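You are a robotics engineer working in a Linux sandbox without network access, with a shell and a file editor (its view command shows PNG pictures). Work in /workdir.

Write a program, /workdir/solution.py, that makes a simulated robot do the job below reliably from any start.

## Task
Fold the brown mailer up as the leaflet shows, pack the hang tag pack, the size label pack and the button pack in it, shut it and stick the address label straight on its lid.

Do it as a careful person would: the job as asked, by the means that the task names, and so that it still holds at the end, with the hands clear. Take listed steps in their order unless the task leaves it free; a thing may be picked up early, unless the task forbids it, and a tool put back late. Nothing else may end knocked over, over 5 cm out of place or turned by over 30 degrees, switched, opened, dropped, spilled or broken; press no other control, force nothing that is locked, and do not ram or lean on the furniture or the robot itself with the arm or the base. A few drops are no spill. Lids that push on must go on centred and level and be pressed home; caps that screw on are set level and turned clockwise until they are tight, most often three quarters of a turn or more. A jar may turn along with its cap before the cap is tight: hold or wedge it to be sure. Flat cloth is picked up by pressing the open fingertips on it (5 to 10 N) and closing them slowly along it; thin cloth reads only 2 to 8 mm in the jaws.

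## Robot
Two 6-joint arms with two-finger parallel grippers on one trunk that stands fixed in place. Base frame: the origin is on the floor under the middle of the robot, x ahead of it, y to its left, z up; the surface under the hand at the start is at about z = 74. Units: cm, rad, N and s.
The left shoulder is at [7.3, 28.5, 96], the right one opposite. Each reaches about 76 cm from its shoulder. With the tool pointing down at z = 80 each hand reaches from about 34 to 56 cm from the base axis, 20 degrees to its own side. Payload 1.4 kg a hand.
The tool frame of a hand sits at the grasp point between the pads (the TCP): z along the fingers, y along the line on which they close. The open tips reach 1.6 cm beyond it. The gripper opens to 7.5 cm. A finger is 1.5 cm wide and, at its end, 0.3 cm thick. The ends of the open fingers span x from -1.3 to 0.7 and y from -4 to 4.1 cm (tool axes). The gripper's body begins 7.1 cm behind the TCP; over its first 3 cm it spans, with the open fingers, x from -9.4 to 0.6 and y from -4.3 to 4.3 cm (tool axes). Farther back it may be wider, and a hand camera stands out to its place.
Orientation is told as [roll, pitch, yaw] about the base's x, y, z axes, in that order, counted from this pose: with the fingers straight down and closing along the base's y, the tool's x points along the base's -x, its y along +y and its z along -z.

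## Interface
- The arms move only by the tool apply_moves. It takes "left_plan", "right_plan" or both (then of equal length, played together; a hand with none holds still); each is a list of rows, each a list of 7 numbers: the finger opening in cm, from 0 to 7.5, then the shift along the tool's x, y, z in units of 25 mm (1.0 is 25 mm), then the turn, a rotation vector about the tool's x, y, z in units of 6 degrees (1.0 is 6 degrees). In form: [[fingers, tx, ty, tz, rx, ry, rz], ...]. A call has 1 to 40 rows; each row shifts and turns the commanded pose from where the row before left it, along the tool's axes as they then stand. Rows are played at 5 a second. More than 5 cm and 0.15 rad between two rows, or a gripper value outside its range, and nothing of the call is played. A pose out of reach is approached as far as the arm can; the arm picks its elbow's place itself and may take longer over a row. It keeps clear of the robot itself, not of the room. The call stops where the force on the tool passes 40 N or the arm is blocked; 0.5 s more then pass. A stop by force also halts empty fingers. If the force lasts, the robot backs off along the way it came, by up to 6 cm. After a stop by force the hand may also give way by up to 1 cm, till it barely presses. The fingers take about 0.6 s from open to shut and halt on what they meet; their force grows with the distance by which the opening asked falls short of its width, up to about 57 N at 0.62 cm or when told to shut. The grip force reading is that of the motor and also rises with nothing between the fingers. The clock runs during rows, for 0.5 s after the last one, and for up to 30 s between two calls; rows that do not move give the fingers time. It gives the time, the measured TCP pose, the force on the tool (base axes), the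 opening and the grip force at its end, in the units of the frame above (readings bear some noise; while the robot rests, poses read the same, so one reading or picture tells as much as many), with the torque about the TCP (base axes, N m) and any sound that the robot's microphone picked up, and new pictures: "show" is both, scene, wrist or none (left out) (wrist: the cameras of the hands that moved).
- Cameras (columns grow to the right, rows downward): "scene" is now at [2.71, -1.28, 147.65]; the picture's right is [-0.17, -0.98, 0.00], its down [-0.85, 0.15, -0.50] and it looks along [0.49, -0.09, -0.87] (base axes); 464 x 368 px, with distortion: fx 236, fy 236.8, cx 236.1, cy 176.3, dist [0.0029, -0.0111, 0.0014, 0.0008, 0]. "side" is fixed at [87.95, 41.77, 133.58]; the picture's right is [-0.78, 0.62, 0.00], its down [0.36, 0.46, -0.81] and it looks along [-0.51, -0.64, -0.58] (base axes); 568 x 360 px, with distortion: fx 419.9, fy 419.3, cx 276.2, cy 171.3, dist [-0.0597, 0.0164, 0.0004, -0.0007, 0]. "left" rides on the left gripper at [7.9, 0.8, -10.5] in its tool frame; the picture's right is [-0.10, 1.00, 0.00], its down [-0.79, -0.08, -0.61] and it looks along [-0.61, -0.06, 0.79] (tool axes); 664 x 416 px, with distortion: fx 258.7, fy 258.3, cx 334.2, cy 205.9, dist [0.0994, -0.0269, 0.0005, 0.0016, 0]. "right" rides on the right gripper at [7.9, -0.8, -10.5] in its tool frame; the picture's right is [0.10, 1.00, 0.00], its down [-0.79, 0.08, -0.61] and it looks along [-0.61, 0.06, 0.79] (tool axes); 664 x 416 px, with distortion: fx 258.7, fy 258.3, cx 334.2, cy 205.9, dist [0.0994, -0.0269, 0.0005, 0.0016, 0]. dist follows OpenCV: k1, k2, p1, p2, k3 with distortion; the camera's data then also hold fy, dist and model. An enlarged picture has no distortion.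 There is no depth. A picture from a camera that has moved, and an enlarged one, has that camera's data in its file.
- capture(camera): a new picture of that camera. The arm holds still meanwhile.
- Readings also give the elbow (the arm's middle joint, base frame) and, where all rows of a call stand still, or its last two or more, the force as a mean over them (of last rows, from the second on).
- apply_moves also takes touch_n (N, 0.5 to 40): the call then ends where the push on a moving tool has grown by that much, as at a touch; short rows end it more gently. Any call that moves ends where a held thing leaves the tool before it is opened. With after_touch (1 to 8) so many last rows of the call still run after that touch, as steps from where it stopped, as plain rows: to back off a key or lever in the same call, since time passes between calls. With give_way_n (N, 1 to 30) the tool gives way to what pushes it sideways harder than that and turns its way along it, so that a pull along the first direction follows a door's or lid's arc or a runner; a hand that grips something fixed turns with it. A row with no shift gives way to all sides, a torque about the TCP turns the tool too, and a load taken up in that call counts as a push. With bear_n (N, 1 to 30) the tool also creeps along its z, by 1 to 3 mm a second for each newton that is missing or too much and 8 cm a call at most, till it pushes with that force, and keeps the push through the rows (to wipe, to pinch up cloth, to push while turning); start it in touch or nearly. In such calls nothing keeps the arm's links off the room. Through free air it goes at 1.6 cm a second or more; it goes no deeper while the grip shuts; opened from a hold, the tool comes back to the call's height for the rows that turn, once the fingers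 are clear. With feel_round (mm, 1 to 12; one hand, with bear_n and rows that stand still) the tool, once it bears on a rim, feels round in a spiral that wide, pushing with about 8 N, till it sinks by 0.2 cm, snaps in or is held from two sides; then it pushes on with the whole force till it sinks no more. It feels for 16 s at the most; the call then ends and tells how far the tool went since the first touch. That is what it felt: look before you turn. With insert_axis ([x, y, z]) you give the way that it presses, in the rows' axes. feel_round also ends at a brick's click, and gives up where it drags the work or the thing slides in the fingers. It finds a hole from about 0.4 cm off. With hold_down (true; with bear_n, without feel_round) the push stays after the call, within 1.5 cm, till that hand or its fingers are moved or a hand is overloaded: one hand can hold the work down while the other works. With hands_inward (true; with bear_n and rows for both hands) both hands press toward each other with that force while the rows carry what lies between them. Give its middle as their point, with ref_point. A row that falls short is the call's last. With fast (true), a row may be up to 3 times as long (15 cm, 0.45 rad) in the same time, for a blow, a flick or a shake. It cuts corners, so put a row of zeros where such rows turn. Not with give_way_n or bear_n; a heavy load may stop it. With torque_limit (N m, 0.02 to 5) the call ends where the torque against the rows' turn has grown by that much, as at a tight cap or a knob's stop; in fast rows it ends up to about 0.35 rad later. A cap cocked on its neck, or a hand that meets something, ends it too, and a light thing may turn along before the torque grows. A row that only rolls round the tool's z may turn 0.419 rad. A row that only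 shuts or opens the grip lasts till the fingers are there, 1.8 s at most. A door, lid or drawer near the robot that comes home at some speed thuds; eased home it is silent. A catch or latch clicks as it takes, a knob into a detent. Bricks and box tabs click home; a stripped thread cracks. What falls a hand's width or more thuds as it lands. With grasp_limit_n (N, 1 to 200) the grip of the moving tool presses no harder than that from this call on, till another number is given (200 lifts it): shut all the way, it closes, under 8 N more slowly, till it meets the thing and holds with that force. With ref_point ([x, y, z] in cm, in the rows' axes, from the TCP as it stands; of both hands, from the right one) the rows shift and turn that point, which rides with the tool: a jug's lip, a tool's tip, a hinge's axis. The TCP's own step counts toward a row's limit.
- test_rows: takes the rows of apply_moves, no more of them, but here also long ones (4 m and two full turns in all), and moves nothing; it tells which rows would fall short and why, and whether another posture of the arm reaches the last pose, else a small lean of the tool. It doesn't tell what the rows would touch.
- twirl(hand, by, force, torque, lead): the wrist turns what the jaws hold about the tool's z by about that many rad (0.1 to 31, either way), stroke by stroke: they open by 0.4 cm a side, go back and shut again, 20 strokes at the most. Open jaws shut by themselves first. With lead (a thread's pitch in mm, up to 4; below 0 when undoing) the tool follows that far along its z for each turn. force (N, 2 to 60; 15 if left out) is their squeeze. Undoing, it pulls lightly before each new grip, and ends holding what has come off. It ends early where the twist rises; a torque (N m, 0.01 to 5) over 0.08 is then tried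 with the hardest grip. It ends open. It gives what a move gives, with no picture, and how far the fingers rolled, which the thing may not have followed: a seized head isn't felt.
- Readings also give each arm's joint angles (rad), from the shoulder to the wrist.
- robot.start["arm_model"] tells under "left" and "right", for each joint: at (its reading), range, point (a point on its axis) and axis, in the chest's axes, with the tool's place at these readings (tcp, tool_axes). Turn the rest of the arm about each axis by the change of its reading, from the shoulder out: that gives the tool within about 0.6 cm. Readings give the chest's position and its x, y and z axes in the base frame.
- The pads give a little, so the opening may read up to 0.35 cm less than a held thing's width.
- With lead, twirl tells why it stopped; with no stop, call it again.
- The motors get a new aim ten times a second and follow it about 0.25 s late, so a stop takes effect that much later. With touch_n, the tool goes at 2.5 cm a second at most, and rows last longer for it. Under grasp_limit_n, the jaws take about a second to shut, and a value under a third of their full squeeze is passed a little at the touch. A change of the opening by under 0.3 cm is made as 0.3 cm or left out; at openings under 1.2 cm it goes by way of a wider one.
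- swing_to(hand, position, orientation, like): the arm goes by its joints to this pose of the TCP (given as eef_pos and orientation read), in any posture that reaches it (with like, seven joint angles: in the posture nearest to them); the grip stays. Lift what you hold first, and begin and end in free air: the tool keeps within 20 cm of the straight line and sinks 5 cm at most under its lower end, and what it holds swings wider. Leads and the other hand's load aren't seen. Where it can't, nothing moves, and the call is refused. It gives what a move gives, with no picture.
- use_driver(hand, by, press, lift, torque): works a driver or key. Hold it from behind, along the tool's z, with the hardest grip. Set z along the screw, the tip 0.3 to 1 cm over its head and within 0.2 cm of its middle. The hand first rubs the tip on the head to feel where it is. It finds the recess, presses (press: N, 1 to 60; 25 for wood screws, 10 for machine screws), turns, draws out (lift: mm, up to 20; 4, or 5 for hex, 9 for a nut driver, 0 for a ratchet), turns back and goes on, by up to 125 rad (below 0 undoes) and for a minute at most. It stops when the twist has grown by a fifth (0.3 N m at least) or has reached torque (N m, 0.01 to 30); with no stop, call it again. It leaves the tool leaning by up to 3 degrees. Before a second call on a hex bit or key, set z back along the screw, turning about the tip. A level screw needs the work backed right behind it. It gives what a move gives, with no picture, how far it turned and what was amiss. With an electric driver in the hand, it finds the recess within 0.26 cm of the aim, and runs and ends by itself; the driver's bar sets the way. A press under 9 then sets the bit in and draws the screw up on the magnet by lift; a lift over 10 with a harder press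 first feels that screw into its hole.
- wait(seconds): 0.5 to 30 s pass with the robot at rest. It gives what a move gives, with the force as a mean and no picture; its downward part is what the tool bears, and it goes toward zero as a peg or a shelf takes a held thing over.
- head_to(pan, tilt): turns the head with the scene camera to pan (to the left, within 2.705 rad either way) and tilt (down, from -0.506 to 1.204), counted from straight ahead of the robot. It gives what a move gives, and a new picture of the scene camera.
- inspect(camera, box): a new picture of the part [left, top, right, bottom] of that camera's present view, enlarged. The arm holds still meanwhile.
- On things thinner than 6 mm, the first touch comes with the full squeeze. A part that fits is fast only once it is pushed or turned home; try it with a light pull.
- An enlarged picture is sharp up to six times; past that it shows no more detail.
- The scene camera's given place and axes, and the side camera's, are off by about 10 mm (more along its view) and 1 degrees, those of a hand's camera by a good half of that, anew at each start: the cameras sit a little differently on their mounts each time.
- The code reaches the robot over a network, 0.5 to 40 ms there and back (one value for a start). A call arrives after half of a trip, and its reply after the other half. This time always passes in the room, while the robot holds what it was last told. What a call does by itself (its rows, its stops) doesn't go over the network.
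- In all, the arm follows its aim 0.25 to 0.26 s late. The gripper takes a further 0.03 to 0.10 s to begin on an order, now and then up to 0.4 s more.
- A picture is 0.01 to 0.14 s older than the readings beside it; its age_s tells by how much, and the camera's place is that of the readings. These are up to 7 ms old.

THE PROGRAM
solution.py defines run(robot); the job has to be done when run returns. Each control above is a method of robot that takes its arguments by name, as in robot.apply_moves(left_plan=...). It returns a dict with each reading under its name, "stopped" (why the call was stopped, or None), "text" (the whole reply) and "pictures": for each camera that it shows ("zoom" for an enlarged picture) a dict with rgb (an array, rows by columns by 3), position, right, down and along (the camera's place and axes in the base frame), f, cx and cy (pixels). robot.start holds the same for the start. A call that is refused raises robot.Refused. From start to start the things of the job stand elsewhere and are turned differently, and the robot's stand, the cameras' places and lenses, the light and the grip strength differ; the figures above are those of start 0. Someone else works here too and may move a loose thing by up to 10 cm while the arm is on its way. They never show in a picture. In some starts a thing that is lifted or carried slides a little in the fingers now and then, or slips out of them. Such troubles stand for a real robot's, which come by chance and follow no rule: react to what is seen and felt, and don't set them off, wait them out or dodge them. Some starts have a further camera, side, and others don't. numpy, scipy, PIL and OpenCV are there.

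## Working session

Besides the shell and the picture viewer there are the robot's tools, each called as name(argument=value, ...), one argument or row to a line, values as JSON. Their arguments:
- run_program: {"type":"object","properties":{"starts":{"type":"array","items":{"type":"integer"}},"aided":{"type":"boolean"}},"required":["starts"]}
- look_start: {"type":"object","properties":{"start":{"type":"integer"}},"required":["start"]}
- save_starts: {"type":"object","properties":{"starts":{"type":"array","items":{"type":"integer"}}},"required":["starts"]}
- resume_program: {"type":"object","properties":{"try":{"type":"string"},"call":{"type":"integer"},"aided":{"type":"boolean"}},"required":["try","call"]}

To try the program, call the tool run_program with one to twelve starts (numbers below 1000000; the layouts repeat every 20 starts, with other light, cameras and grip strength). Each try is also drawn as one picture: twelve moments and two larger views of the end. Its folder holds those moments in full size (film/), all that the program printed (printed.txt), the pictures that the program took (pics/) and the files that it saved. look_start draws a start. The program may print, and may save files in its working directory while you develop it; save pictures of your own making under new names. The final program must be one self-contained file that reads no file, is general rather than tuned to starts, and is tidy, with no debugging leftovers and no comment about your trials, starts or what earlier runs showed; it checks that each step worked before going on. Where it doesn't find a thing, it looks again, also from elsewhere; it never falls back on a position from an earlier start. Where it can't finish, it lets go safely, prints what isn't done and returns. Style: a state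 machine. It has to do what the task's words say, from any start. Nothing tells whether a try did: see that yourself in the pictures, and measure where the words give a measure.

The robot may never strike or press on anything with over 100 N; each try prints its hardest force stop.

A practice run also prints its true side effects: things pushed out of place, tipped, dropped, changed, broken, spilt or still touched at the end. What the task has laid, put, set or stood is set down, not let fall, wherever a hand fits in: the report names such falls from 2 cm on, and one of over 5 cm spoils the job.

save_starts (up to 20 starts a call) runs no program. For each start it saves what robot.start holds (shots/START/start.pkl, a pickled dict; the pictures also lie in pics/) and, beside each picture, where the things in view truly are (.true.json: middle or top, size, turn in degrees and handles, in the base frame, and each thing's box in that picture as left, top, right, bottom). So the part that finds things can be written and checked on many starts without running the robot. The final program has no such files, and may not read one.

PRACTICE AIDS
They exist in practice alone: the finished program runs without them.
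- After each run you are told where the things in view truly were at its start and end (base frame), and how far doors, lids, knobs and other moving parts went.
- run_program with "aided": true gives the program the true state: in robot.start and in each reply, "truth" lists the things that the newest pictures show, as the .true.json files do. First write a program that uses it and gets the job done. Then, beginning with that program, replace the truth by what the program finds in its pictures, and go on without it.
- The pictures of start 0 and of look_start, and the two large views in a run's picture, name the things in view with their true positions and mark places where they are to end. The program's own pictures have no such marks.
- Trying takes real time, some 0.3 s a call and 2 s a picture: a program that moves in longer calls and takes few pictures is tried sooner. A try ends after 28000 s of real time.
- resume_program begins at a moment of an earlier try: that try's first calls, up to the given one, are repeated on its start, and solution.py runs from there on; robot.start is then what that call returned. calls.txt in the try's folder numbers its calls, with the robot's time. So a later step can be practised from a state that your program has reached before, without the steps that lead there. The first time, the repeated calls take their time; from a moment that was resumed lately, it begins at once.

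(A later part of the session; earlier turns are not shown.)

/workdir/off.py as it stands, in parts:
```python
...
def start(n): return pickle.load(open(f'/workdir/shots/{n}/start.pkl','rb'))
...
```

```bash
cd /workdir && sed -n '1,83p;133,420p' p2_see.py; cat p2b_track.py
```

```text
# ---------------------------------------------------------------- the mailer's shape

def both_sides(half):
    return half + [(u, -v) for u, v in half[::-1]]


def panel_table():
    """name: (parent, point on the crease, crease axis, outline), all on the flat blank."""
    notch = [(-11.85 + 1.05 * s, 1.05 * c) for c, s in map(cos_sin, (90, 60, 30, 0))]
    corner = [(26.0 + 2.45 * s, 4.8 + 2.45 * c) for c, s in map(cos_sin, (0, 22, 45, 68, 90))]
    panels = {
        "base": (None, (0, 0), (0, 1), both_sides([(-5.67, 8.83), (5.67, 8.83)])),
        "front": ("base", (-5.67, 0), (0, 1), both_sides(notch + [(-11.85, 8.5), (-5.67, 8.5)])),
        "back": ("base", (5.67, 0), (0, -1), both_sides([(5.67, 8.5), (11.97, 8.5)])),
        "lid": ("back", (11.97, 0), (0, -1), both_sides([(11.97, 7.66), (22.9, 7.66)])),
        "tuck": ("lid", (22.95, 0), (0, -1), both_sides([(22.95, 7.25)] + corner)),
    }
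    ear = [(5.98, 8.5), (5.98, 13.4), (6.3, 13.65), (10.15, 13.65), (11.5, 11.3), (11.75, 8.5)]
    inner = [(5.35, 15.81), (5.1, 21.8), (4.05, 21.8), (3.9, 22.1), (2.1, 22.1), (1.9, 21.8)]
    wing = [(12.15, 7.66), (12.4, 8.6), (12.8, 9.6), (13.5, 10.6), (15.0, 12.0), (16.7, 13.0), (20.3, 13.0), (22.25, 7.66)]
    for side, s in SIDE.items():
        for name, parent, crease, outline in (
                ("front ear", "front", 8.5, [(-u, v) for u, v in ear]),
                ("back ear", "back", 8.5, ear),
                ("outer", "base", 8.83, [(-5.8, 8.83), (-5.8, 15.1), (5.8, 15.1), (5.8, 8.83)]),
                ("top", side + " outer", 15.14, [(-5.4, 15.14), (-5.4, 15.81), (5.4, 15.81), (5.4, 15.14)]),
                ("inner", side + " top", 15.81, inner + [(-u, v) for u, v in inner[::-1]]),
                ("wing", "lid", 7.66, wing)):
            panels[f"{side} {name}"] = (parent, (0, s * crease), (s, 0), [(u, s * v) for u, v in outline])
    return panels


PANELS = panel_table()
CARD, WALL_TOP, LID_TOP = 0.3, 6.65, 6.4
GRID, GRID_ORIGIN = 20, vec(22, 30)      # cells per cm, and the base's middle, in maps of the flat blank


def panel_frames(folds):
    """Each panel's turn and shift from the flat blank to where the creases' angles put it."""
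    frames = {"base": (np.eye(3), np.zeros(3))}
    for name, (parent, point, axis, _) in PANELS.items():
        if parent:
            (R, t), pivot = frames[parent], vec(*point, CARD / 2)
            turn = rot(vec(*axis, 0) * np.radians(folds[name]))
            frames[name] = R @ turn, t + R @ (pivot - turn @ pivot)
    return frames


def outline_map():
    """Signed distance from the flat blank's outline, negative inside."""
    inside = np.zeros((60 * GRID, 60 * GRID), np.uint8)
    for *_, outline in PANELS.values():
        cv2.fillPoly(inside, [np.round((np.array(outline) + GRID_ORIGIN) * GRID).astype(np.int32)], 1)
    inside = cv2.morphologyEx(inside, cv2.MORPH_CLOSE, np.ones((7, 7)))
    signed = cv2.distanceTransform(1 - inside, cv2.DIST_L2, 5) - cv2.distanceTransform(inside, cv2.DIST_L2, 5)
    return cv2.GaussianBlur(signed / GRID, (0, 0), 1)


def filled(outline, spacing):
    """Points all over a panel."""
    corners = np.array(outline, np.float32)
    grid = np.mgrid[-12:29:spacing, -22:22.5:spacing].reshape(2, -1).T
    rim = [np.linspace(a, b, int(np.linalg.norm(b - a) / spacing) + 2) for a, b in zip(corners, np.roll(corners, 1, 0))]
    points = np.vstack(rim + [[p] for p in grid if cv2.pointPolygonTest(corners, tuple(p), False) > 0])
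    return np.c_[points, np.full(len(points), CARD / 2)]


OUTLINE = outline_map()
PANEL_POINTS = {name: filled(outline, 1.2) for name, (*_, outline) in PANELS.items()}


# ---------------------------------------------------------------- pictures

CARD_TINT = vec(0.43, 0.19)              # ln(R/B) and ln(R/G), over those of the table


def sample(image, xy):
    flat = xy.reshape(xy.shape[0], -1, 2).astype(np.float32)
    out = cv2.remap(image, flat[..., 0], flat[..., 1], cv2.INTER_LINEAR, borderMode=cv2.BORDER_REPLICATE)
    return out.reshape(xy.shape[:-1] + image.shape[2:])


    def brown(self):
        off = self.tint - CARD_TINT
        mask = ((off[..., 0] > -0.22) & (off[..., 0] < 0.25) & (abs(off[..., 1] - 0.42 * off[..., 0]) < 0.08)).astype(np.uint8)
        return cv2.morphologyEx(cv2.morphologyEx(mask, cv2.MORPH_OPEN, np.ones((3, 3))), cv2.MORPH_CLOSE, np.ones((3, 3)))

    def card_rim(self):
        """Rays to where the largest stretches of card end against the table."""
        count, labels, stats, _ = cv2.connectedComponentsWithStats(self.brown())
        if count < 2:
            return np.zeros((0, 3))
        area = stats[1:, cv2.CC_STAT_AREA]
        mask = np.isin(labels, 1 + np.flatnonzero(area > 0.2 * area.max())).astype(np.uint8)
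        rim = np.vstack([c[:, 0] for c in cv2.findContours(mask, cv2.RETR_EXTERNAL, cv2.CHAIN_APPROX_NONE)[0]])[::2].astype(float)
        soft = cv2.GaussianBlur(mask.astype(np.float32), (0, 0), 2)
        out = -np.stack([sample(cv2.Sobel(soft, -1, 1, 0), rim), sample(cv2.Sobel(soft, -1, 0, 1), rim)], -1)
        out /= np.linalg.norm(out, axis=1)[:, None] + 1e-9
        beyond = rim + 5 * out
        free = ((rim > 4) & (rim < self.size - 5)).all(1) & (sample(self.tint, beyond)[:, 0] < 0.15)
        free &= sample(self.light, beyond) > sample(self.light, rim - 6 * out) - 0.1
        return self.rays((rim + 0.5 * out)[free]) if free.any() else np.zeros((0, 3))


def rim_miss(rays, p, R, centre, yaw):
    """How far rays from a camera pass the outline of a flat blank (cm, as seen from about 20 cm)."""
    B = yawed(yaw)
    d, eye = rays @ R.T @ B, (p - centre) @ B
    drop = np.minimum(d[:, 2], -0.05)
    miss = [sample(OUTLINE, ((eye + d * ((z - eye[2]) / drop)[:, None])[:, :2] + GRID_ORIGIN) * GRID) for z in (0, CARD)]
    return np.minimum(*miss) * np.maximum(0.6, 20 * drop / -eye[2]) * np.sqrt(-drop / np.linalg.norm(d, axis=1))


def finger_ends(g):
    """The two fingers' corners that stand out farthest in the hand camera's picture."""
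    return np.array([(0.6, s * (g / 2 + 0.19), 1.6) for s in (1, -1)])


def find_finger_ends(views, guesses):
    """Where those corners are, in pictures whose background changes while the fingers stay."""
    red = np.percentile([v.rgb[..., 0] for v in views], 75, axis=0).astype(np.float32)
    found = []
    for x, y in np.round(guesses).astype(int):
        patch = cv2.resize(cv2.GaussianBlur(red[y - 25:y + 30, x - 30:x + 30], (0, 0), 0.5), None, fx=4, fy=4, interpolation=cv2.INTER_CUBIC)
        level = (np.percentile(patch, 4) + np.percentile(patch, 60)) / 2
        _, labels, stats, _ = cv2.connectedComponentsWithStats((patch < level).astype(np.uint8))
        rows, columns = np.nonzero(labels == 1 + stats[1:, cv2.CC_STAT_AREA].argmax())
        found.append((vec(columns[rows <= rows.min() + 6].mean(), rows.min() - 0.5) + 0.5) / 4 - 0.5 + (x - 30, y - 25))
    return np.array(found)


def mounted(mount, errors):
    """A hand camera's true place and axes in the tool frame."""
    return mount[0] + errors[15:18], rot(errors[18:21]) @ mount[1]


def fit_arm(arm, shots, mount, width, centre, yaw):
    """An arm's errors from its camera's (view, joints) of the flat blank; also the share of rim that fits."""
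    first = shots[0][0]
    ends = find_finger_ends([view for view, _ in shots], first.pixels(finger_ends(width), mount))
    rims = [(view.card_rim(), q) for view, q in shots]
    rims = [(rays, q) for rays, q in rims if len(rays) > 30]
    if len(rims) < 4:
        return arm.errors, 0.0

    def camera(q, errors):
        (p, R), (place, axes) = arm.true_pose(q, errors), mounted(mount, errors)
        return p + R @ place, R @ axes

    def linearised(errors):
        parts = [slopes(lambda x: 0.02 * (first.pixels(finger_ends(width), mounted(mount, x)) - ends).ravel(), errors, [1e-4] * 21)] * 600
        for rays, q in rims:
            parts.append(through_pose(lambda p, R: rim_miss(rays, p, R, centre, yaw), lambda x: camera(q, x), errors))
        return np.concatenate([e for e, _ in parts]), np.vstack([J for _, J in parts])

    errors = robust_fit(linearised, Arm.USUAL, Arm.SPREAD, [3, 3, 2, 2, 1, 1, 0.5, 0.5, 0.3, 0.3, 0.2, 0.2, 0.15, 0.15], 0.6)
    return errors, np.mean([np.mean(abs(rim_miss(rays, *camera(q, errors), centre, yaw)) < 0.2) for rays, q in rims])


def search_blank(view):
    """The flat blank's rough place and turn in a head picture, and the share of it that shows."""
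    cell, low = 0.5, vec(-15, -70)
    grid = np.mgrid[0:240, 0:280].transpose(1, 2, 0) * cell + low
    spots = np.dstack([grid, np.full(grid.shape[:2], TABLE)])
    seen = sample(view.brown().astype(np.float32), view.pixels(spots)) * view.shows(spots)
    patch = np.mgrid[-62:63, -62:63].transpose(1, 2, 0) * cell
    best = (-np.inf,)
    for yaw in range(-180, 180, 4):
        signed = sample(OUTLINE, (patch @ yawed(yaw)[:2, :2] + GRID_ORIGIN) * GRID)
        shape = np.where(signed < 0, 1.0, np.where(signed < 2, -1.0, 0.0)).astype(np.float32)
        score = cv2.matchTemplate(seen.astype(np.float32), shape, cv2.TM_CCORR) / (signed < 0).sum()
        at = np.unravel_index(score.argmax(), score.shape)
        best = max(best, (score.max(), yaw, *((vec(*at) + 62) * cell + low)))
    return vec(best[2], best[3], TABLE), float(best[1]), best[0]


def head_pose(view, errors):
    return view.p + view.R @ errors[:3], view.R @ rot(errors[3:])


def fit_blank(view, centre, yaw, with_head):
    """The flat blank's exact place and turn, a correction of the head camera, and the share of rim that fits."""
    rays = view.card_rim()
    if len(rays) < 30:
        return centre, yaw, np.zeros(6), 0.0

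    def camera(x):
        (p, R), B = head_pose(view, x[3:]), yawed(x[2])
        return (p - vec(x[0], x[1], TABLE)) @ B, B.T @ R

    def residual(p, R):
        return rim_miss(rays, p, R, np.zeros(3), 0.0)

    spread = np.r_[5, 5, 10, np.r_[[1.0] * 3, np.radians([1.0] * 3)] * (1 if with_head else 1e-3)]
    x = robust_fit(lambda x: through_pose(residual, camera, x), np.r_[centre[:2], yaw, np.zeros(6)], spread,
                   [2, 1, 1, 0.5, 0.3, 0.2, 0.15, 0.1, 0.1], 0.2)
    return vec(x[0], x[1], TABLE), x[2], x[3:], np.mean(abs(residual(*camera(x))) < 0.2)



# ---------------------------------------------------------------- packs, label and table

class Pack(NamedTuple):
    size: np.ndarray
    tint: np.ndarray


PACKS = {"hang tag pack": Pack(vec(9, 4.5, 1.7), vec(0.235, 0.335)),
         "size label pack": Pack(vec(8, 4.5, 1.7), vec(0.86, 0.14)),
         "button pack": Pack(vec(7, 4.2, 1.7), vec(-0.055, -0.305))}
LABEL, FEEDER, FEEDER_BEHIND = vec(8, 6, 0), vec(11.8, 12, 7.5), 4.4
LABEL_GRIP = 2.3                         # from the label's middle to where the fingertips hold it


def level_grid(xs, ys, z):
    return np.stack(np.meshgrid(xs, ys, [z], indexing="ij"), -1)[:, :, 0]


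def top_view(view, spots):
    """Brightness over the table's and tint on a level grid; what is not in the picture is black."""
    pixels, shown = view.pixels(spots), view.shows(spots)
    light, tint = sample(view.light, pixels), sample(view.tint, pixels)
    plain = light[shown & (np.abs(tint) < 0.08).all(-1)]
    return np.where(shown, light - (np.percentile(plain, 70) if len(plain) else 5), -3), tint * shown[..., None]


def tint_match(tint, wanted):
    """1 where the tint is the wanted one, -1 where it is nearer to that of the table or the card."""
    def off(usual, low, high):
        return np.linalg.norm(tint - np.clip(tint @ usual / (usual @ usual), low, high)[..., None] * usual, axis=-1)

    return np.clip((np.minimum(off(CARD_TINT, 0, 1.2), 0.2) - off(wanted, 0.75, 1.5)) / 0.08, -1, 1).astype(np.float32)


def without_print(image, pixels):
    return cv2.morphologyEx(image, cv2.MORPH_CLOSE, cv2.getStructuringElement(cv2.MORPH_ELLIPSE, (int(pixels) | 1,) * 2))


def search_pattern(evidence, grid, yaws, pattern, least):
    """The likeliest few places and turns at which the parts of a pattern, a function of place, fit a grid of half centimetres."""
    patch, scores, found = np.mgrid[-16:17, -16:17].transpose(1, 2, 0) / 2, [], []
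    for yaw in yaws:
        weights = np.mean([part / np.abs(part).sum() for part in pattern(patch @ yawed(yaw)[:2, :2])], 0)
        scores.append(cv2.filter2D(evidence.astype(np.float32), -1, weights))
    scores = np.array(scores)
    while len(found) < 3 and scores.max() > least:
        turn, row, column = np.unravel_index(scores.argmax(), scores.shape)
        found.append((grid[row, column], float(yaws[turn])))
        scores[:, np.linalg.norm(grid - grid[row, column], axis=-1) < 5] = 0
    return found


def fit_outline(view, evidence, corners_of, start, spread):
    """Draws a convex thing's outline onto where the evidence for it ends; also gives the share of the outline that fits."""
    x, prior, share = np.array(start, float), np.diag(1 / np.asarray(spread, float) ** 2), 0.0
    per_cm = view.focal[0] / np.linalg.norm(corners_of(x).mean(0) - view.p)
    for reach in (1.6, 1.6, 1.0, 0.7, 0.4, 0.3, 0.3):
        order = cv2.convexHull(view.pixels(corners_of(x)).astype(np.float32), returnPoints=False)[:, 0]
        along = np.linspace(0.08, 0.92, 12)[:, None, None]

        def outline(x):
            corners = corners_of(x)[order]
            return view.pixels(corners + along * (np.roll(corners, -1, 0) - corners)) / per_cm

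        points, J = slopes(lambda x: outline(x).ravel(), x, [0.01] * len(x))
        points = points.reshape(len(along), -1, 2)
        sides = points[-1] - points[0]
        lengths = np.linalg.norm(sides, axis=1) + 1e-6
        out = np.broadcast_to(sides[:, ::-1] * (1, -1) / lengths[:, None], points.shape).reshape(-1, 2)
        offsets, points, lengths = np.linspace(-reach, reach, 25), points.reshape(-1, 2) * per_cm, np.tile(lengths, len(along))
        inside, outside = (sample(evidence, points[:, None] + (offsets * per_cm + pixel)[:, None] * out[:, None]) for pixel in (-1.5, 1.5))
        steps = (inside - outside) * ((points > 3) & (points < view.size - 4)).all(1)[:, None]
        peaks = np.maximum(0, steps - 0.7 * steps.max(1)[:, None]) * np.exp(-(offsets / reach) ** 2)
        peaks *= abs(offsets - offsets[peaks.argmax(1), None]) < 0.3
        miss, strength = peaks @ offsets / (peaks.sum(1) + 1e-9), np.clip(steps.max(1) - 0.1, 0, 0.5)
        J, step = (J.reshape(-1, 2, len(x)) * out[..., None]).sum(1), 0 * x
        for _ in range(3):
            weight = lengths * strength / (1 + ((miss - J @ step) / (reach / 3)) ** 2) / 0.3 ** 2
            step = np.linalg.solve(J.T @ (J * weight[:, None]) + prior, J.T @ (weight * miss) + prior @ (start - x))
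        x = x + step
        share = np.average((strength > 0.1) & (abs(miss) < 0.22), weights=lengths)
    return x, share


def search_pack(view, name):
    """Rough places and turns of what looks like a pack."""
    (size, tint), grid = PACKS[name], level_grid(np.arange(12, 88, 0.5), np.arange(-58, 26, 0.5), TABLE + 0.85)
< truncated lines 289-292 >
...      return 1.0 * (beyond < 0), -1.0 * ((beyond > 0.8) & (beyond < 2))

    return search_pattern(without_print(tint_match(top_view(view, grid)[1], tint), 3), grid, range(0, 180, 10), pattern, 0.35)


def fit_pack(view, name, centre, yaw):
    """A pack's exact place and turn, if it is seen near these."""
    size, tint = PACKS[name]
    evidence = without_print(tint_match(view.tint, tint), 0.8 * view.focal[0] / np.linalg.norm(centre - view.p))
    x, share = fit_outline(view, evidence, lambda x: block(vec(*x[:2], centre[2]), x[2], size), (*centre[:2], yaw), (2, 2, 20))
    return (vec(*x[:2], centre[2]), x[2]) if share > 0.45 else None


def whiteness(view, point):
    """Evidence for the label near a point."""
    white = view.light - 1.5 * np.linalg.norm(view.tint, axis=-1)
    return without_print(white.astype(np.float32), 0.7 * view.focal[0] / np.linalg.norm(point - view.p))


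def search_label(view):
    """Rough places and headings of what looks like the white label on its dark feeder."""
    grid = level_grid(np.arange(22, 85, 0.5), np.arange(-5, 50, 0.5), TABLE + FEEDER[2])

    def pattern(places):
        beyond = (abs(places) - LABEL[:2] / 2).max(-1)
        border = -1.0 * ((beyond > 0.4) & (beyond < 2) & (places[..., 0] > -1))
        return 1.0 * (beyond < -0.3), border * (places[..., 1] > 0), border * (places[..., 1] < 0), -1.0 * ((beyond > 0.4) & (beyond < 1.5))

    light, tint = top_view(view, grid)
    evidence = np.clip((without_print(light.astype(np.float32), 3) + 0.3) / 0.25, -1, 1) * (light > -3) * (np.abs(tint) < 0.3).all(-1)
    return search_pattern(evidence, grid, range(-84, 85, 6), pattern, 0.5)


def fit_label(view, centre, heading):
    """The exact place and heading of the label, if it is seen lying level near these."""
    x, share = fit_outline(view, whiteness(view, centre), lambda x: block(x[:3], x[3], LABEL), (*centre, heading), (2, 2, 0.3, 20))
    return (x[:3], x[3]) if share > 0.6 else None


def fit_hanging_label(view, grip, axes):
    """How far the label is shifted sideways and turned in the fingers, from which it hangs along these axes; None if it is not seen."""
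    def corners_of(x):
        along, across, twist, droop = x
        return grip + block(vec(LABEL_GRIP + along, across, 0), twist, LABEL) @ (axes @ ahead(-droop)).T

    start = np.zeros(4)
    x, share = fit_outline(view, whiteness(view, corners_of(start).mean(0)), corners_of, start, (0.7, 1, 12, 8))
    return x[1:3] if share > 0.45 else None


def table_bounds(view):
    """The table's front edge, the wall at its right edge, and points where the leaflet stands.

    The table is greener than all three, and its front edge is a dark line.
    """
    xs, ys = np.arange(10, 95, 0.5), np.arange(30, -70, -0.5)
    light, tint = top_view(view, level_grid(xs, ys, TABLE))
    tint = cv2.blur(tint.astype(np.float32), (3, 3))
    plain = (light > -0.9) & (abs(tint[..., 0] - 0.05) < 0.17) & (abs(tint[..., 1]) < 0.14)
    table = plain * np.clip((0.009 + tint[..., 0] / 2 - tint[..., 1]) / 0.008, -1, 1)
    wall = ys[table[(xs > 32) & (xs < 75)].sum(0).cumsum().argmax()]
    table = plain * np.clip((0.02 + tint[..., 0] / 4 - tint[..., 1]) / 0.01, -1, 1)
    front = xs[(table - 0.2 * (light < -1.2))[:, ys > wall + 3].sum(1)[::-1].cumsum()[::-1].argmax()]
    beside = np.roll(plain, -5, 0) & np.roll(plain, -3, 0) & (plain | (light < -0.9)) & (ys > wall + 3)
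    darker = (beside & (np.roll(light, -3, 0) - light > 0.12)).sum(1) / beside.sum(1).clip(30, None)
    front = (xs - 1)[(darker > 0.55) & (xs < 36)].max(initial=front)
    table = cv2.erode(plain.astype(np.uint8), np.ones((5, 5))) * np.clip((0.017 - tint[..., 1]) / 0.01, -1, 1)
    backs = xs[(cv2.blur(table + 0.02, (7, 1)) * (xs > 50)[:, None]).cumsum(0).argmax(0)]
    backs = cv2.medianBlur(backs.astype(np.float32)[None], 5)[0]
    return front, wall, np.c_[backs + 1, ys, 0 * ys][(ys > wall + 5) & (ys < 15)]


# ---------------------------------------------------------------- following the mailer as it is folded

NAMES = list(PANELS)
CREASE_RANGE = {"outer": (0, 96), "inner": (0, 180), "back": (0, 100), "lid": (-15, 96), "ear": (-15, 110)}


def lineage(name):
    return [] if name == "base" else [name] + lineage(PANELS[name][0])


def rim_table():
    """Points along every panel's outline: its number, the point, the outward direction and whether the edge is a cut one."""
    rows = []
    for number, (*_, outline) in enumerate(PANELS.values()):
        corners = np.array(outline, np.float32)
        for a, b in zip(corners, np.roll(corners, 1, 0)):
            out = unit(vec(b[1] - a[1], a[0] - b[0]) + 1e-9)
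            out *= -cv2.pointPolygonTest(corners, tuple((a + b) / 2 + 0.02 * out), False)
            count = round(np.linalg.norm(b - a) / RIM_STEP)
            rows += [(number, *(a + (b - a) * (k + 0.5) / count), CARD / 2, *out, 0) for k in range(count)]
    rows = np.array(rows)
    return rows[:, 0].astype(int), rows[:, 1:4], rows[:, 4:]


def panel_map():
    """The panels' numbers all over the flat blank, and -1 off it."""
    numbers = np.full((60 * GRID, 60 * GRID), -1, np.int8)
    for number, (*_, outline) in enumerate(PANELS.values()):
        cv2.fillPoly(numbers, [np.round((np.array(outline) + GRID_ORIGIN) * GRID).astype(np.int32)], number)
    return numbers


RIM_STEP = 0.7
RIM_PANEL, RIM_POINT, RIM_OUT = rim_table()
PANEL_MAP = panel_map()
RIM_CUT = PANEL_MAP[tuple(((RIM_POINT + 0.12 * RIM_OUT)[:, 1::-1] * GRID + GRID_ORIGIN[::-1] * GRID).round().astype(int).T)] < 0
TURNS_WITH = np.array([[crease in lineage(name) for crease in NAMES] for name in NAMES])
CORNER_PANEL = np.concatenate([[k] * len(PANELS[name][3]) for k, name in enumerate(NAMES)])
CORNER_POINT = np.array([(u, v, CARD / 2) for *_, outline in PANELS.values() for u, v in outline])


class Shape:
    """The mailer in the room, given as x, y, yaw and every panel's crease angle."""

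    def __init__(self, x):
        frames, B = panel_frames(dict(zip(NAMES, x[3:]))), yawed(x[2])
        self.centre = vec(x[0], x[1], TABLE)
        self.R, self.t = B @ np.array([frames[name][0] for name in NAMES]), np.array([frames[name][1] for name in NAMES]) @ B.T + self.centre
        self.corners = self.placed(CORNER_PANEL, CORNER_POINT)

    def placed(self, panels, points):
        return np.einsum("nij,nj->ni", self.R[panels], points) + self.t[panels]

    def silhouette(self, view, shrink):
        pixels = np.round(((view.pixels(self.corners) + 0.5) / shrink - 0.5) * 16).astype(np.int32)
        mask = np.zeros((view.size[::-1] // shrink).astype(int), np.uint8)
        for k in range(len(NAMES)):
            cv2.fillPoly(mask, [pixels[CORNER_PANEL == k]], 1, shift=4)
        return mask

    def edges(self, view):
        """The rim points in view: their numbers, places, directions across the edge, lengths, and whether card lies behind."""
        R, points = self.R[RIM_PANEL], self.placed(RIM_PANEL, RIM_POINT)
        out, sight = np.einsum("nij,nj->ni", R, RIM_OUT), points - view.p
        distance = np.linalg.norm(sight, axis=1)
        across = np.cross(sight, np.cross(out, R[..., 2])) / distance[:, None]
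        length = np.linalg.norm(across, axis=1)
        across *= (np.copysign(1, (across * out).sum(1)) / (length + 1e-9))[:, None]
        points += across * abs((across * R[..., 2]).sum(1))[:, None] * CARD / 2
        eye, rays = np.einsum("ki,kij->kj", view.p - self.t, self.R)[:, None], (points + 0.25 * across - view.p) @ self.R
        far = (CARD / 2 - eye[..., 2]) / (rays[..., 2] + 1e-9)
        cells = np.clip((eye[..., :2] + far[..., None] * rays[..., :2] + GRID_ORIGIN) * GRID + 0.5, 0, 60 * GRID - 1).astype(int)
        hit = PANEL_MAP[cells[..., 1], cells[..., 0]] == np.arange(len(NAMES))[:, None]
        behind = (np.where(hit, far, np.inf).min(0) - 1) * distance
        seen = np.flatnonzero(((behind > 0.6) | (RIM_CUT & (behind > -0.2))) & view.shows(points, 4))
        return seen, points[seen], across[seen], length[seen] * RIM_STEP, np.isfinite(behind[seen])

    def motion(self, rim, points, across):
        """How far rim points move across their edges for each cm or degree."""
        pivots = self.placed(np.arange(len(NAMES)), np.array([(*PANELS[name][1], CARD / 2) for name in NAMES]))
        axes = np.einsum("kij,kj->ki", self.R, np.array([(*PANELS[name][2], 0) for name in NAMES]))
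        creases = (np.cross(axes, points[:, None] - pivots) * across[:, None]).sum(2) * TURNS_WITH[RIM_PANEL[rim]]
        return np.c_[across[:, :2], np.radians(np.cross(points - self.centre, across)[:, 2]), np.radians(creases)]


class CardView:
    """A view as evidence of card: 1 on it, -1 on the table or the wall, 0 on whatever may cover it."""

    def __init__(self, view):
        warm, off = view.tint[..., 0], view.tint[..., 1] - 0.44 * view.tint[..., 0]
        usual = np.median(view.light[(abs(view.tint) < 0.06).all(-1) & (view.light > np.median(view.light) - 0.2)])
        card = np.clip((warm - 0.2) / 0.1, -1, 1)
        coloured = np.clip((np.maximum(abs(off), warm - 0.55) - 0.06) / 0.04, 0, 1)
        dark = np.clip((usual - 0.65 - view.light) / 0.2, 0, 1) * (card < 0)
        self.view, self.card = view, (card * (1 - coloured) * (1 - dark)).astype(np.float32)
        columns, rows = (view.size // 4).astype(int)
        self.small = self.card[:4 * rows, :4 * columns].reshape(rows, 4, columns, 4).mean((1, 3))
        self.both = np.dstack([self.card, view.light])

    def steps(self, points, across, inner, offsets):
        """How much the picture looks like an edge of card at these offsets (cm) from rim points."""
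        first = self.view.pixels(points)
        per_cm = self.view.pixels(points + across) - first
        pixel = 1.3 * per_cm / (np.linalg.norm(per_cm, axis=1)[:, None] + 1e-9)
        middle = first[:, None] + offsets[:, None] * per_cm[:, None]
        inside, outside = sample(self.both, middle - pixel[:, None]), sample(self.both, middle + pixel[:, None])
        contrast = abs(inside[..., 1] - outside[..., 1])
        on_card = np.clip(np.minimum(inside[..., 0], outside[..., 0]) + 0.7, 0, 1) * (np.maximum(inside[..., 0], outside[..., 0]) > 0.3)
        return np.where(inner[:, None], on_card * contrast / (contrast + 0.1), (inside[..., 0] - outside[..., 0]) / 2)

    def score(self, shape):
        _, points, across, length, inner = shape.edges(self.view)
        if not len(points):
            return 0.0
        cell = (4 * np.linalg.norm(shape.centre - self.view.p) / self.view.focal[0]) ** 2
        edges = self.steps(points, across, inner, vec(-0.15, 0, 0.15)).max(1)
        return (edges - 0.35) @ length + 0.3 * cell * self.small[shape.silhouette(self.view, 4) > 0].sum()


def shift_mailer(seen, x):
    """Slides and turns the mailer until its silhouette covers the card in one view."""
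    view, padded, best = seen.view, np.pad(seen.small - 0.2 * (seen.small != 0), 36), (-np.inf,)
    for turn in range(-44, 45, 4):
        turned = x + turn * (np.arange(len(x)) == 2)
        mask = Shape(turned).silhouette(view, 4).astype(np.float32)
        score = cv2.matchTemplate(padded.astype(np.float32), mask - (cv2.dilate(mask, np.ones((7, 7))) - mask) / 2, cv2.TM_CCORR) / mask.sum()
        best = max(best, (score.max() - abs(turn) / 2000, turn, *cv2.minMaxLoc(score)[3]))
    z = Shape(x).corners[:, 2].mean()
    moved = view.on_level(view.pixels(vec(x[0], x[1], z)) + 4 * (vec(*best[2:]) - 36), z)[0]
    return np.r_[moved[:2], x[2] + best[1], x[3:]]


def refine_mailer(views, x, spread, reaches):
    """Draws the mailer's edges onto those of the pictures; also gives the share of its silhouette that fits."""
    start, prior, share = x, np.diag(1 / spread ** 2), 0.0
    for reach in reaches:
        shape, offsets, rows = Shape(x), np.linspace(-reach, reach, 17), []
        for seen in views:
            rim, points, across, length, inner = shape.edges(seen.view)
            if len(rim):
                steps = seen.steps(points, across, inner, offsets)
                peaks = np.maximum(0, steps - 0.7 * steps.max(1)[:, None]) * np.exp(-(offsets / reach) ** 2)
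                peaks *= abs(offsets - offsets[peaks.argmax(1), None]) < 0.25
                rows.append(np.c_[peaks @ offsets / (peaks.sum(1) + 1e-9), steps.max(1), length, inner, shape.motion(rim, points, across)])
        rows = np.vstack(rows)
        (miss, strength, length, inner), J, step = rows[:, :4].T, rows[:, 4:], 0 * x
        for _ in range(3):
            weight = length * np.clip(strength - 0.25, 0, 1) / (1 + ((miss - J @ step) / (reach / 3)) ** 2) / 0.15 ** 2
            step = np.linalg.solve(J.T @ (J * weight[:, None]) + prior, J.T @ (weight * miss) + prior @ (start - x))
        x = x + step
        share = np.average((strength > 0.35) & (abs(miss) < 0.25), weights=length * (1 - inner) + 1e-9)
    return x, share


def bent(x, name, angle):
    """The mailer with one crease at another angle; an inner wall shares its angle with the wall's top."""
    x, k = x.copy(), 3 + NAMES.index(name)
    x[k] = angle
    if name.endswith("inner"):
        x[k - 1] = np.interp(angle, [70, 96, 110, 180], [0, 21, 38, 82])
        x[k] -= x[k - 1]
    return x


def track_mailer(views, guesses, changed):
    """The mailer's place and creases in these views, the first one the head's, and the share of its silhouette that fits.

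    guesses are likely states, the likeliest first; the changed creases are tried at every angle.
    """
    views = [CardView(view) for view in views]
    changed = [name for name in NAMES[1:] if name in changed and not name.endswith("top")]

    def spread(of_changed, of_others):
        return np.r_[3, 3, 10, [of_changed if name in changed else 0.5 if name.endswith("top") else of_others for name in NAMES]]

    def score(x):
        shape = Shape(x)
        return sum(seen.score(shape) for seen in views) - 0.03 * np.minimum(abs(x - guesses[0])[3:], 60).sum()

    kept = [refine_mailer(views, shift_mailer(views[0], shift_mailer(views[0], x)), spread(0.5, 0.5), (1.2, 0.7, 0.4))[0] for x in guesses]
    for name in changed * min(2, len(changed)):
        low, high = CREASE_RANGE.get(name.split()[-1], (0, 120))
        peaks = [(score(x), x) for x in kept]
        for x in kept:
            tried = [bent(x, name, angle) for angle in range(low, high + 1, 3)]
            scores = np.r_[-np.inf, [score(x) for x in tried], -np.inf]
            peaks += [(s, x) for s, x, a, b in zip(scores[1:], tried, scores, scores[2:]) if s >= max(a, b)]
        kept, top = [], max(s for s, _ in peaks)
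        for s, x in sorted(peaks, key=lambda peak: -peak[0]):
            if len(kept) < 3 and s > top - 25 and all(abs(x - other).max() > 7 for other in kept):
                kept.append(x)
        kept = [refine_mailer(views, x, spread(12, 0.5), (0.6, 0.4))[0] for x in kept]
    return max((refine_mailer(views, x, spread(12, 3), (0.7, 0.5, 0.35, 0.35)) for x in kept), key=lambda fit: score(fit[0]))
```

```bash
cd /workdir && cat > wrap.py <<'E'
import tokenize,io,ast,sys
W=120
def wrapfile(f):
    src=open(f).read(); before=ast.dump(ast.parse(src)); skip=set()
    while True:
        lines=src.split('\n'); toks=list(tokenize.generate_tokens(io.StringIO(src).readline))
        todo=[i for i,l in enumerate(lines) if len(l)>W and l not in skip]
        if not todo: break
        i=todo[0]; l=lines[i]; stack=[]; cands=[]; prev=None; fs=0
        for t in toks:
            if t.type==tokenize.FSTRING_START: fs+=1
            if t.type==tokenize.FSTRING_END: fs-=1
            if t.start[0]==i+1 and stack and prev and prev.end[0]==i+1 and (fs==0 or t.type==tokenize.FSTRING_START and fs==1):
                col=stack[-1]; pr=None
                if t.string=='for': pr=0
                elif t.string in('if','else'): pr=1
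                elif t.string in('and','or'): pr=1.5
                elif prev.string==',' and t.string not in ')]}' and not infor[-1]: pr=2
                elif t.string in('+','|','&') : pr=3
                if pr is not None and t.type!=tokenize.FSTRING_END:
                    a,b=l[:t.start[1]].rstrip(),' '*col+l[t.start[1]:]
                    if len(a)<=W and len(b)<=W and len(a)>col+8: cands.append((len(stack),pr,abs(len(a)-len(b)) if pr!=2 else abs(len(a)-len(b)-15),a,b))
            if t.type==tokenize.OP and t.string in '([{':
                if not stack: infor=[]
                stack.append(t.end[1]); infor.append(False)
            if t.type==tokenize.OP and t.string in ')]}': stack.pop(); infor.pop()
            if stack and t.string=='for': infor[-1]=True
            if stack and t.string=='in': infor[-1]=False
            prev=t
        ok=[c for c in cands if c[0]<=2]
        if ok: c=min(ok); lines[i:i+1]=c[3:]; src='\n'.join(lines); print(c[3].strip()[:50],'…' ,c[3][-25:],'⏎',c[4].strip()[:40]) if V else 0
        else: skip.add(l); print(f'{f}:{i+1}:{l}')
    assert ast.dump(ast.parse(src))==before
    if 'write' in sys.argv: open(f,'w').write(src)
V='v' in sys.argv
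for f in ('p1_core','p2_see','p2b_track','p3_bench','p4_fold','p5_job'): wrapfile(f+'.py')
E
mkdir -p prewrap && cp p1_core.py p2_see.py p2b_track.py p3_bench.py p4_fold.py p5_job.py prewrap/; python3 wrap.py
```

```text
p1_core.py:79:    """A tool attitude told for the left hand and mirrored for the right one; inward leans the tip towards the other hand."""
p1_core.py:186:        """How far the robot reckons an aim to be from its own platform; it holds back one that comes within a centimetre."""
p1_core.py:213:    """A true tool pose with the fingers' opening and the force (N) that a part of it is to exert there. None keeps either."""
p1_core.py:222:    """Moves both tools through stops. The joints are springs: aim = where a hand should be + give, which makes its push."""
p1_core.py:265:        """How much nearer to the platform a stop might be; far below zero if the joints, less a margin, do not reach it."""
p1_core.py:322:        Card slipping past a finger ends a call, and so does a row that the robot holds back; the rest is then played anew.
p1_core.py:333:                short = re.findall(r"(left|right) hand out of reach.*?row (\d+):.*?short by ([\d.]+) cm and ([\d.]+) rad", self.last["text"])
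p1_core.py:366:        """For each hand the rows and the aims between them, and for each row the point of the tracks that it heads for."""
p2_see.py:148:        rim = np.vstack([c[:, 0] for c in cv2.findContours(mask, cv2.RETR_EXTERNAL, cv2.CHAIN_APPROX_NONE)[0]])[::2].astype(float)
p2_see.py:298:    """The likeliest few places and turns at which the parts of a pattern, a function of place, fit a grid of half centimetres."""
p2_see.py:312:    """Draws a convex thing's outline onto where the evidence for it ends; also gives the share of the outline that fits."""
p2_see.py:379:        return 1.0 * (beyond < -0.3), border * (places[..., 1] > 0), border * (places[..., 1] < 0), -1.0 * ((beyond > 0.4) & (beyond < 1.5))
p2_see.py:395:    """How far the label is shifted sideways and turned in the fingers, from which it hangs along these axes; None if it is not seen."""
p2b_track.py:14:    """Points along every panel's outline: its number, the point, the outward direction and whether the edge is a cut one."""
p2b_track.py:38:RIM_CUT = PANEL_MAP[tuple(((RIM_POINT + 0.12 * RIM_OUT)[:, 1::-1] * GRID + GRID_ORIGIN[::-1] * GRID).round().astype(int).T)] < 0
p2b_track.py:50:        self.R, self.t = B @ np.array([frames[name][0] for name in NAMES]), np.array([frames[name][1] for name in NAMES]) @ B.T + self.centre
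p2b_track.py:64:        """The rim points in view: their numbers, places, directions across the edge, lengths, and whether card lies behind."""
p2b_track.py:173:    """The mailer's place and creases in these views, the first one the head's, and the share of its silhouette that fits.
p3_bench.py:12:# Looks at the flat blank that calibrate the left hand: tip x, y, z from the blank, lean ahead, lean inward, camera side.
p3_bench.py:36:        self.label = None                                # on the feeder: (centre, direction from the free end to the far one)
p3_bench.py:38:        self.holding = {}                                # the stop of a hand that stays on the box while the other one works
p3_bench.py:100:        """A hand's least room in these postures from table, wall, platform, things, feeder and other arm; load is the radius of what it holds."""
p3_bench.py:245:        """The first of a search's finds that an exact fit bears out, in the view of a hand or in close-ups from the head."""
p3_bench.py:285:        """Measures the mailer's place and creases with the head and the free hands; the changed creases may stand at any angle.
p4_fold.py:81:        """One fingertip stands on the card behind a crease. The other closes on the flap's edge and takes it up as the hand leans back.
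p4_fold.py:154:        """Bends the inner wall no farther than need be: a limp crease would not take the outer wall along in the roll."""
p4_fold.py:192:        self.move("right", [pushing(*x) for x in ((138, 2), (133, 1), (120, 0.7), (100, 0.4), (80, 0), (70, 0), (70, 0, (0, 0, 5)))])
p4_fold.py:294:        """Lowers the held back wall to where it rests before letting go, since springing back it would tip the mailer over."""
p4_fold.py:297:        self.move("left", [self.at(Q @ Q0.T @ (self.local(p) - t0) + t, Q @ Q0.T @ yawed(-self.yaw) @ R, 0, FREE, -2 * UP) for Q, t in frames])
p4_fold.py:302:        """One fingertip rolls the inner wall over the ears while the other backs the outer wall; then the palm presses the tabs home.
p4_fold.py:304:        As the outer wall rises the fingertip keeps sliding towards the inner wall's free edge, so that its friction helps.
p4_fold.py:320:            push = (1 - closing) * moment(0.24, bend - top, rest - top0 - 3) / radius * Q[:, 2] + (outer > 85) * vec(0.3, -1.5 * s, -2 * closing)
p4_fold.py:411:        """With one finger behind the lid, each hand wipes its wing round and pinches it flat, so that it stays square."""
p4_fold.py:462:        """The front fingertip curls the tuck flap in and draws the lid down; the rear one lands on the lid and presses it home."""
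p4_fold.py:500:        self.move("right", [pressing(*x) for x in ((79, 8), (83, 9), (83, 9), (89, 11), (89, 11), (92, 16), (92, 16), (92, 16)) if x[0] > min(lid0, 88)])
p5_job.py:173:        """Draws a pack that cannot be grasped into the open, the fingertips pressed on it or hooked behind it; false if there is no room."""
p5_job.py:223:        """Pinches the label's free end, rising as the fingers shut so as not to lever on the feeder, and peels it off."""
p5_job.py:242:        """Looks with the right hand's camera at the label that hangs over the lid; gives its shift and turn if it is seen."""
p5_job.py:333:    """The state machine. A state's method checks what was last seen, acts once if need be, and returns the next state."""
p5_job.py:364:        """Takes the hands off the work, the one that pressed it down last. A held pack is set down; a label or a wall is kept."""
p5_job.py:597:        print(f"The mailer is shut; the label lies {seen[0]:.1f} cm from its place, turned by {abs(seen[1]):.0f} degrees.")
```

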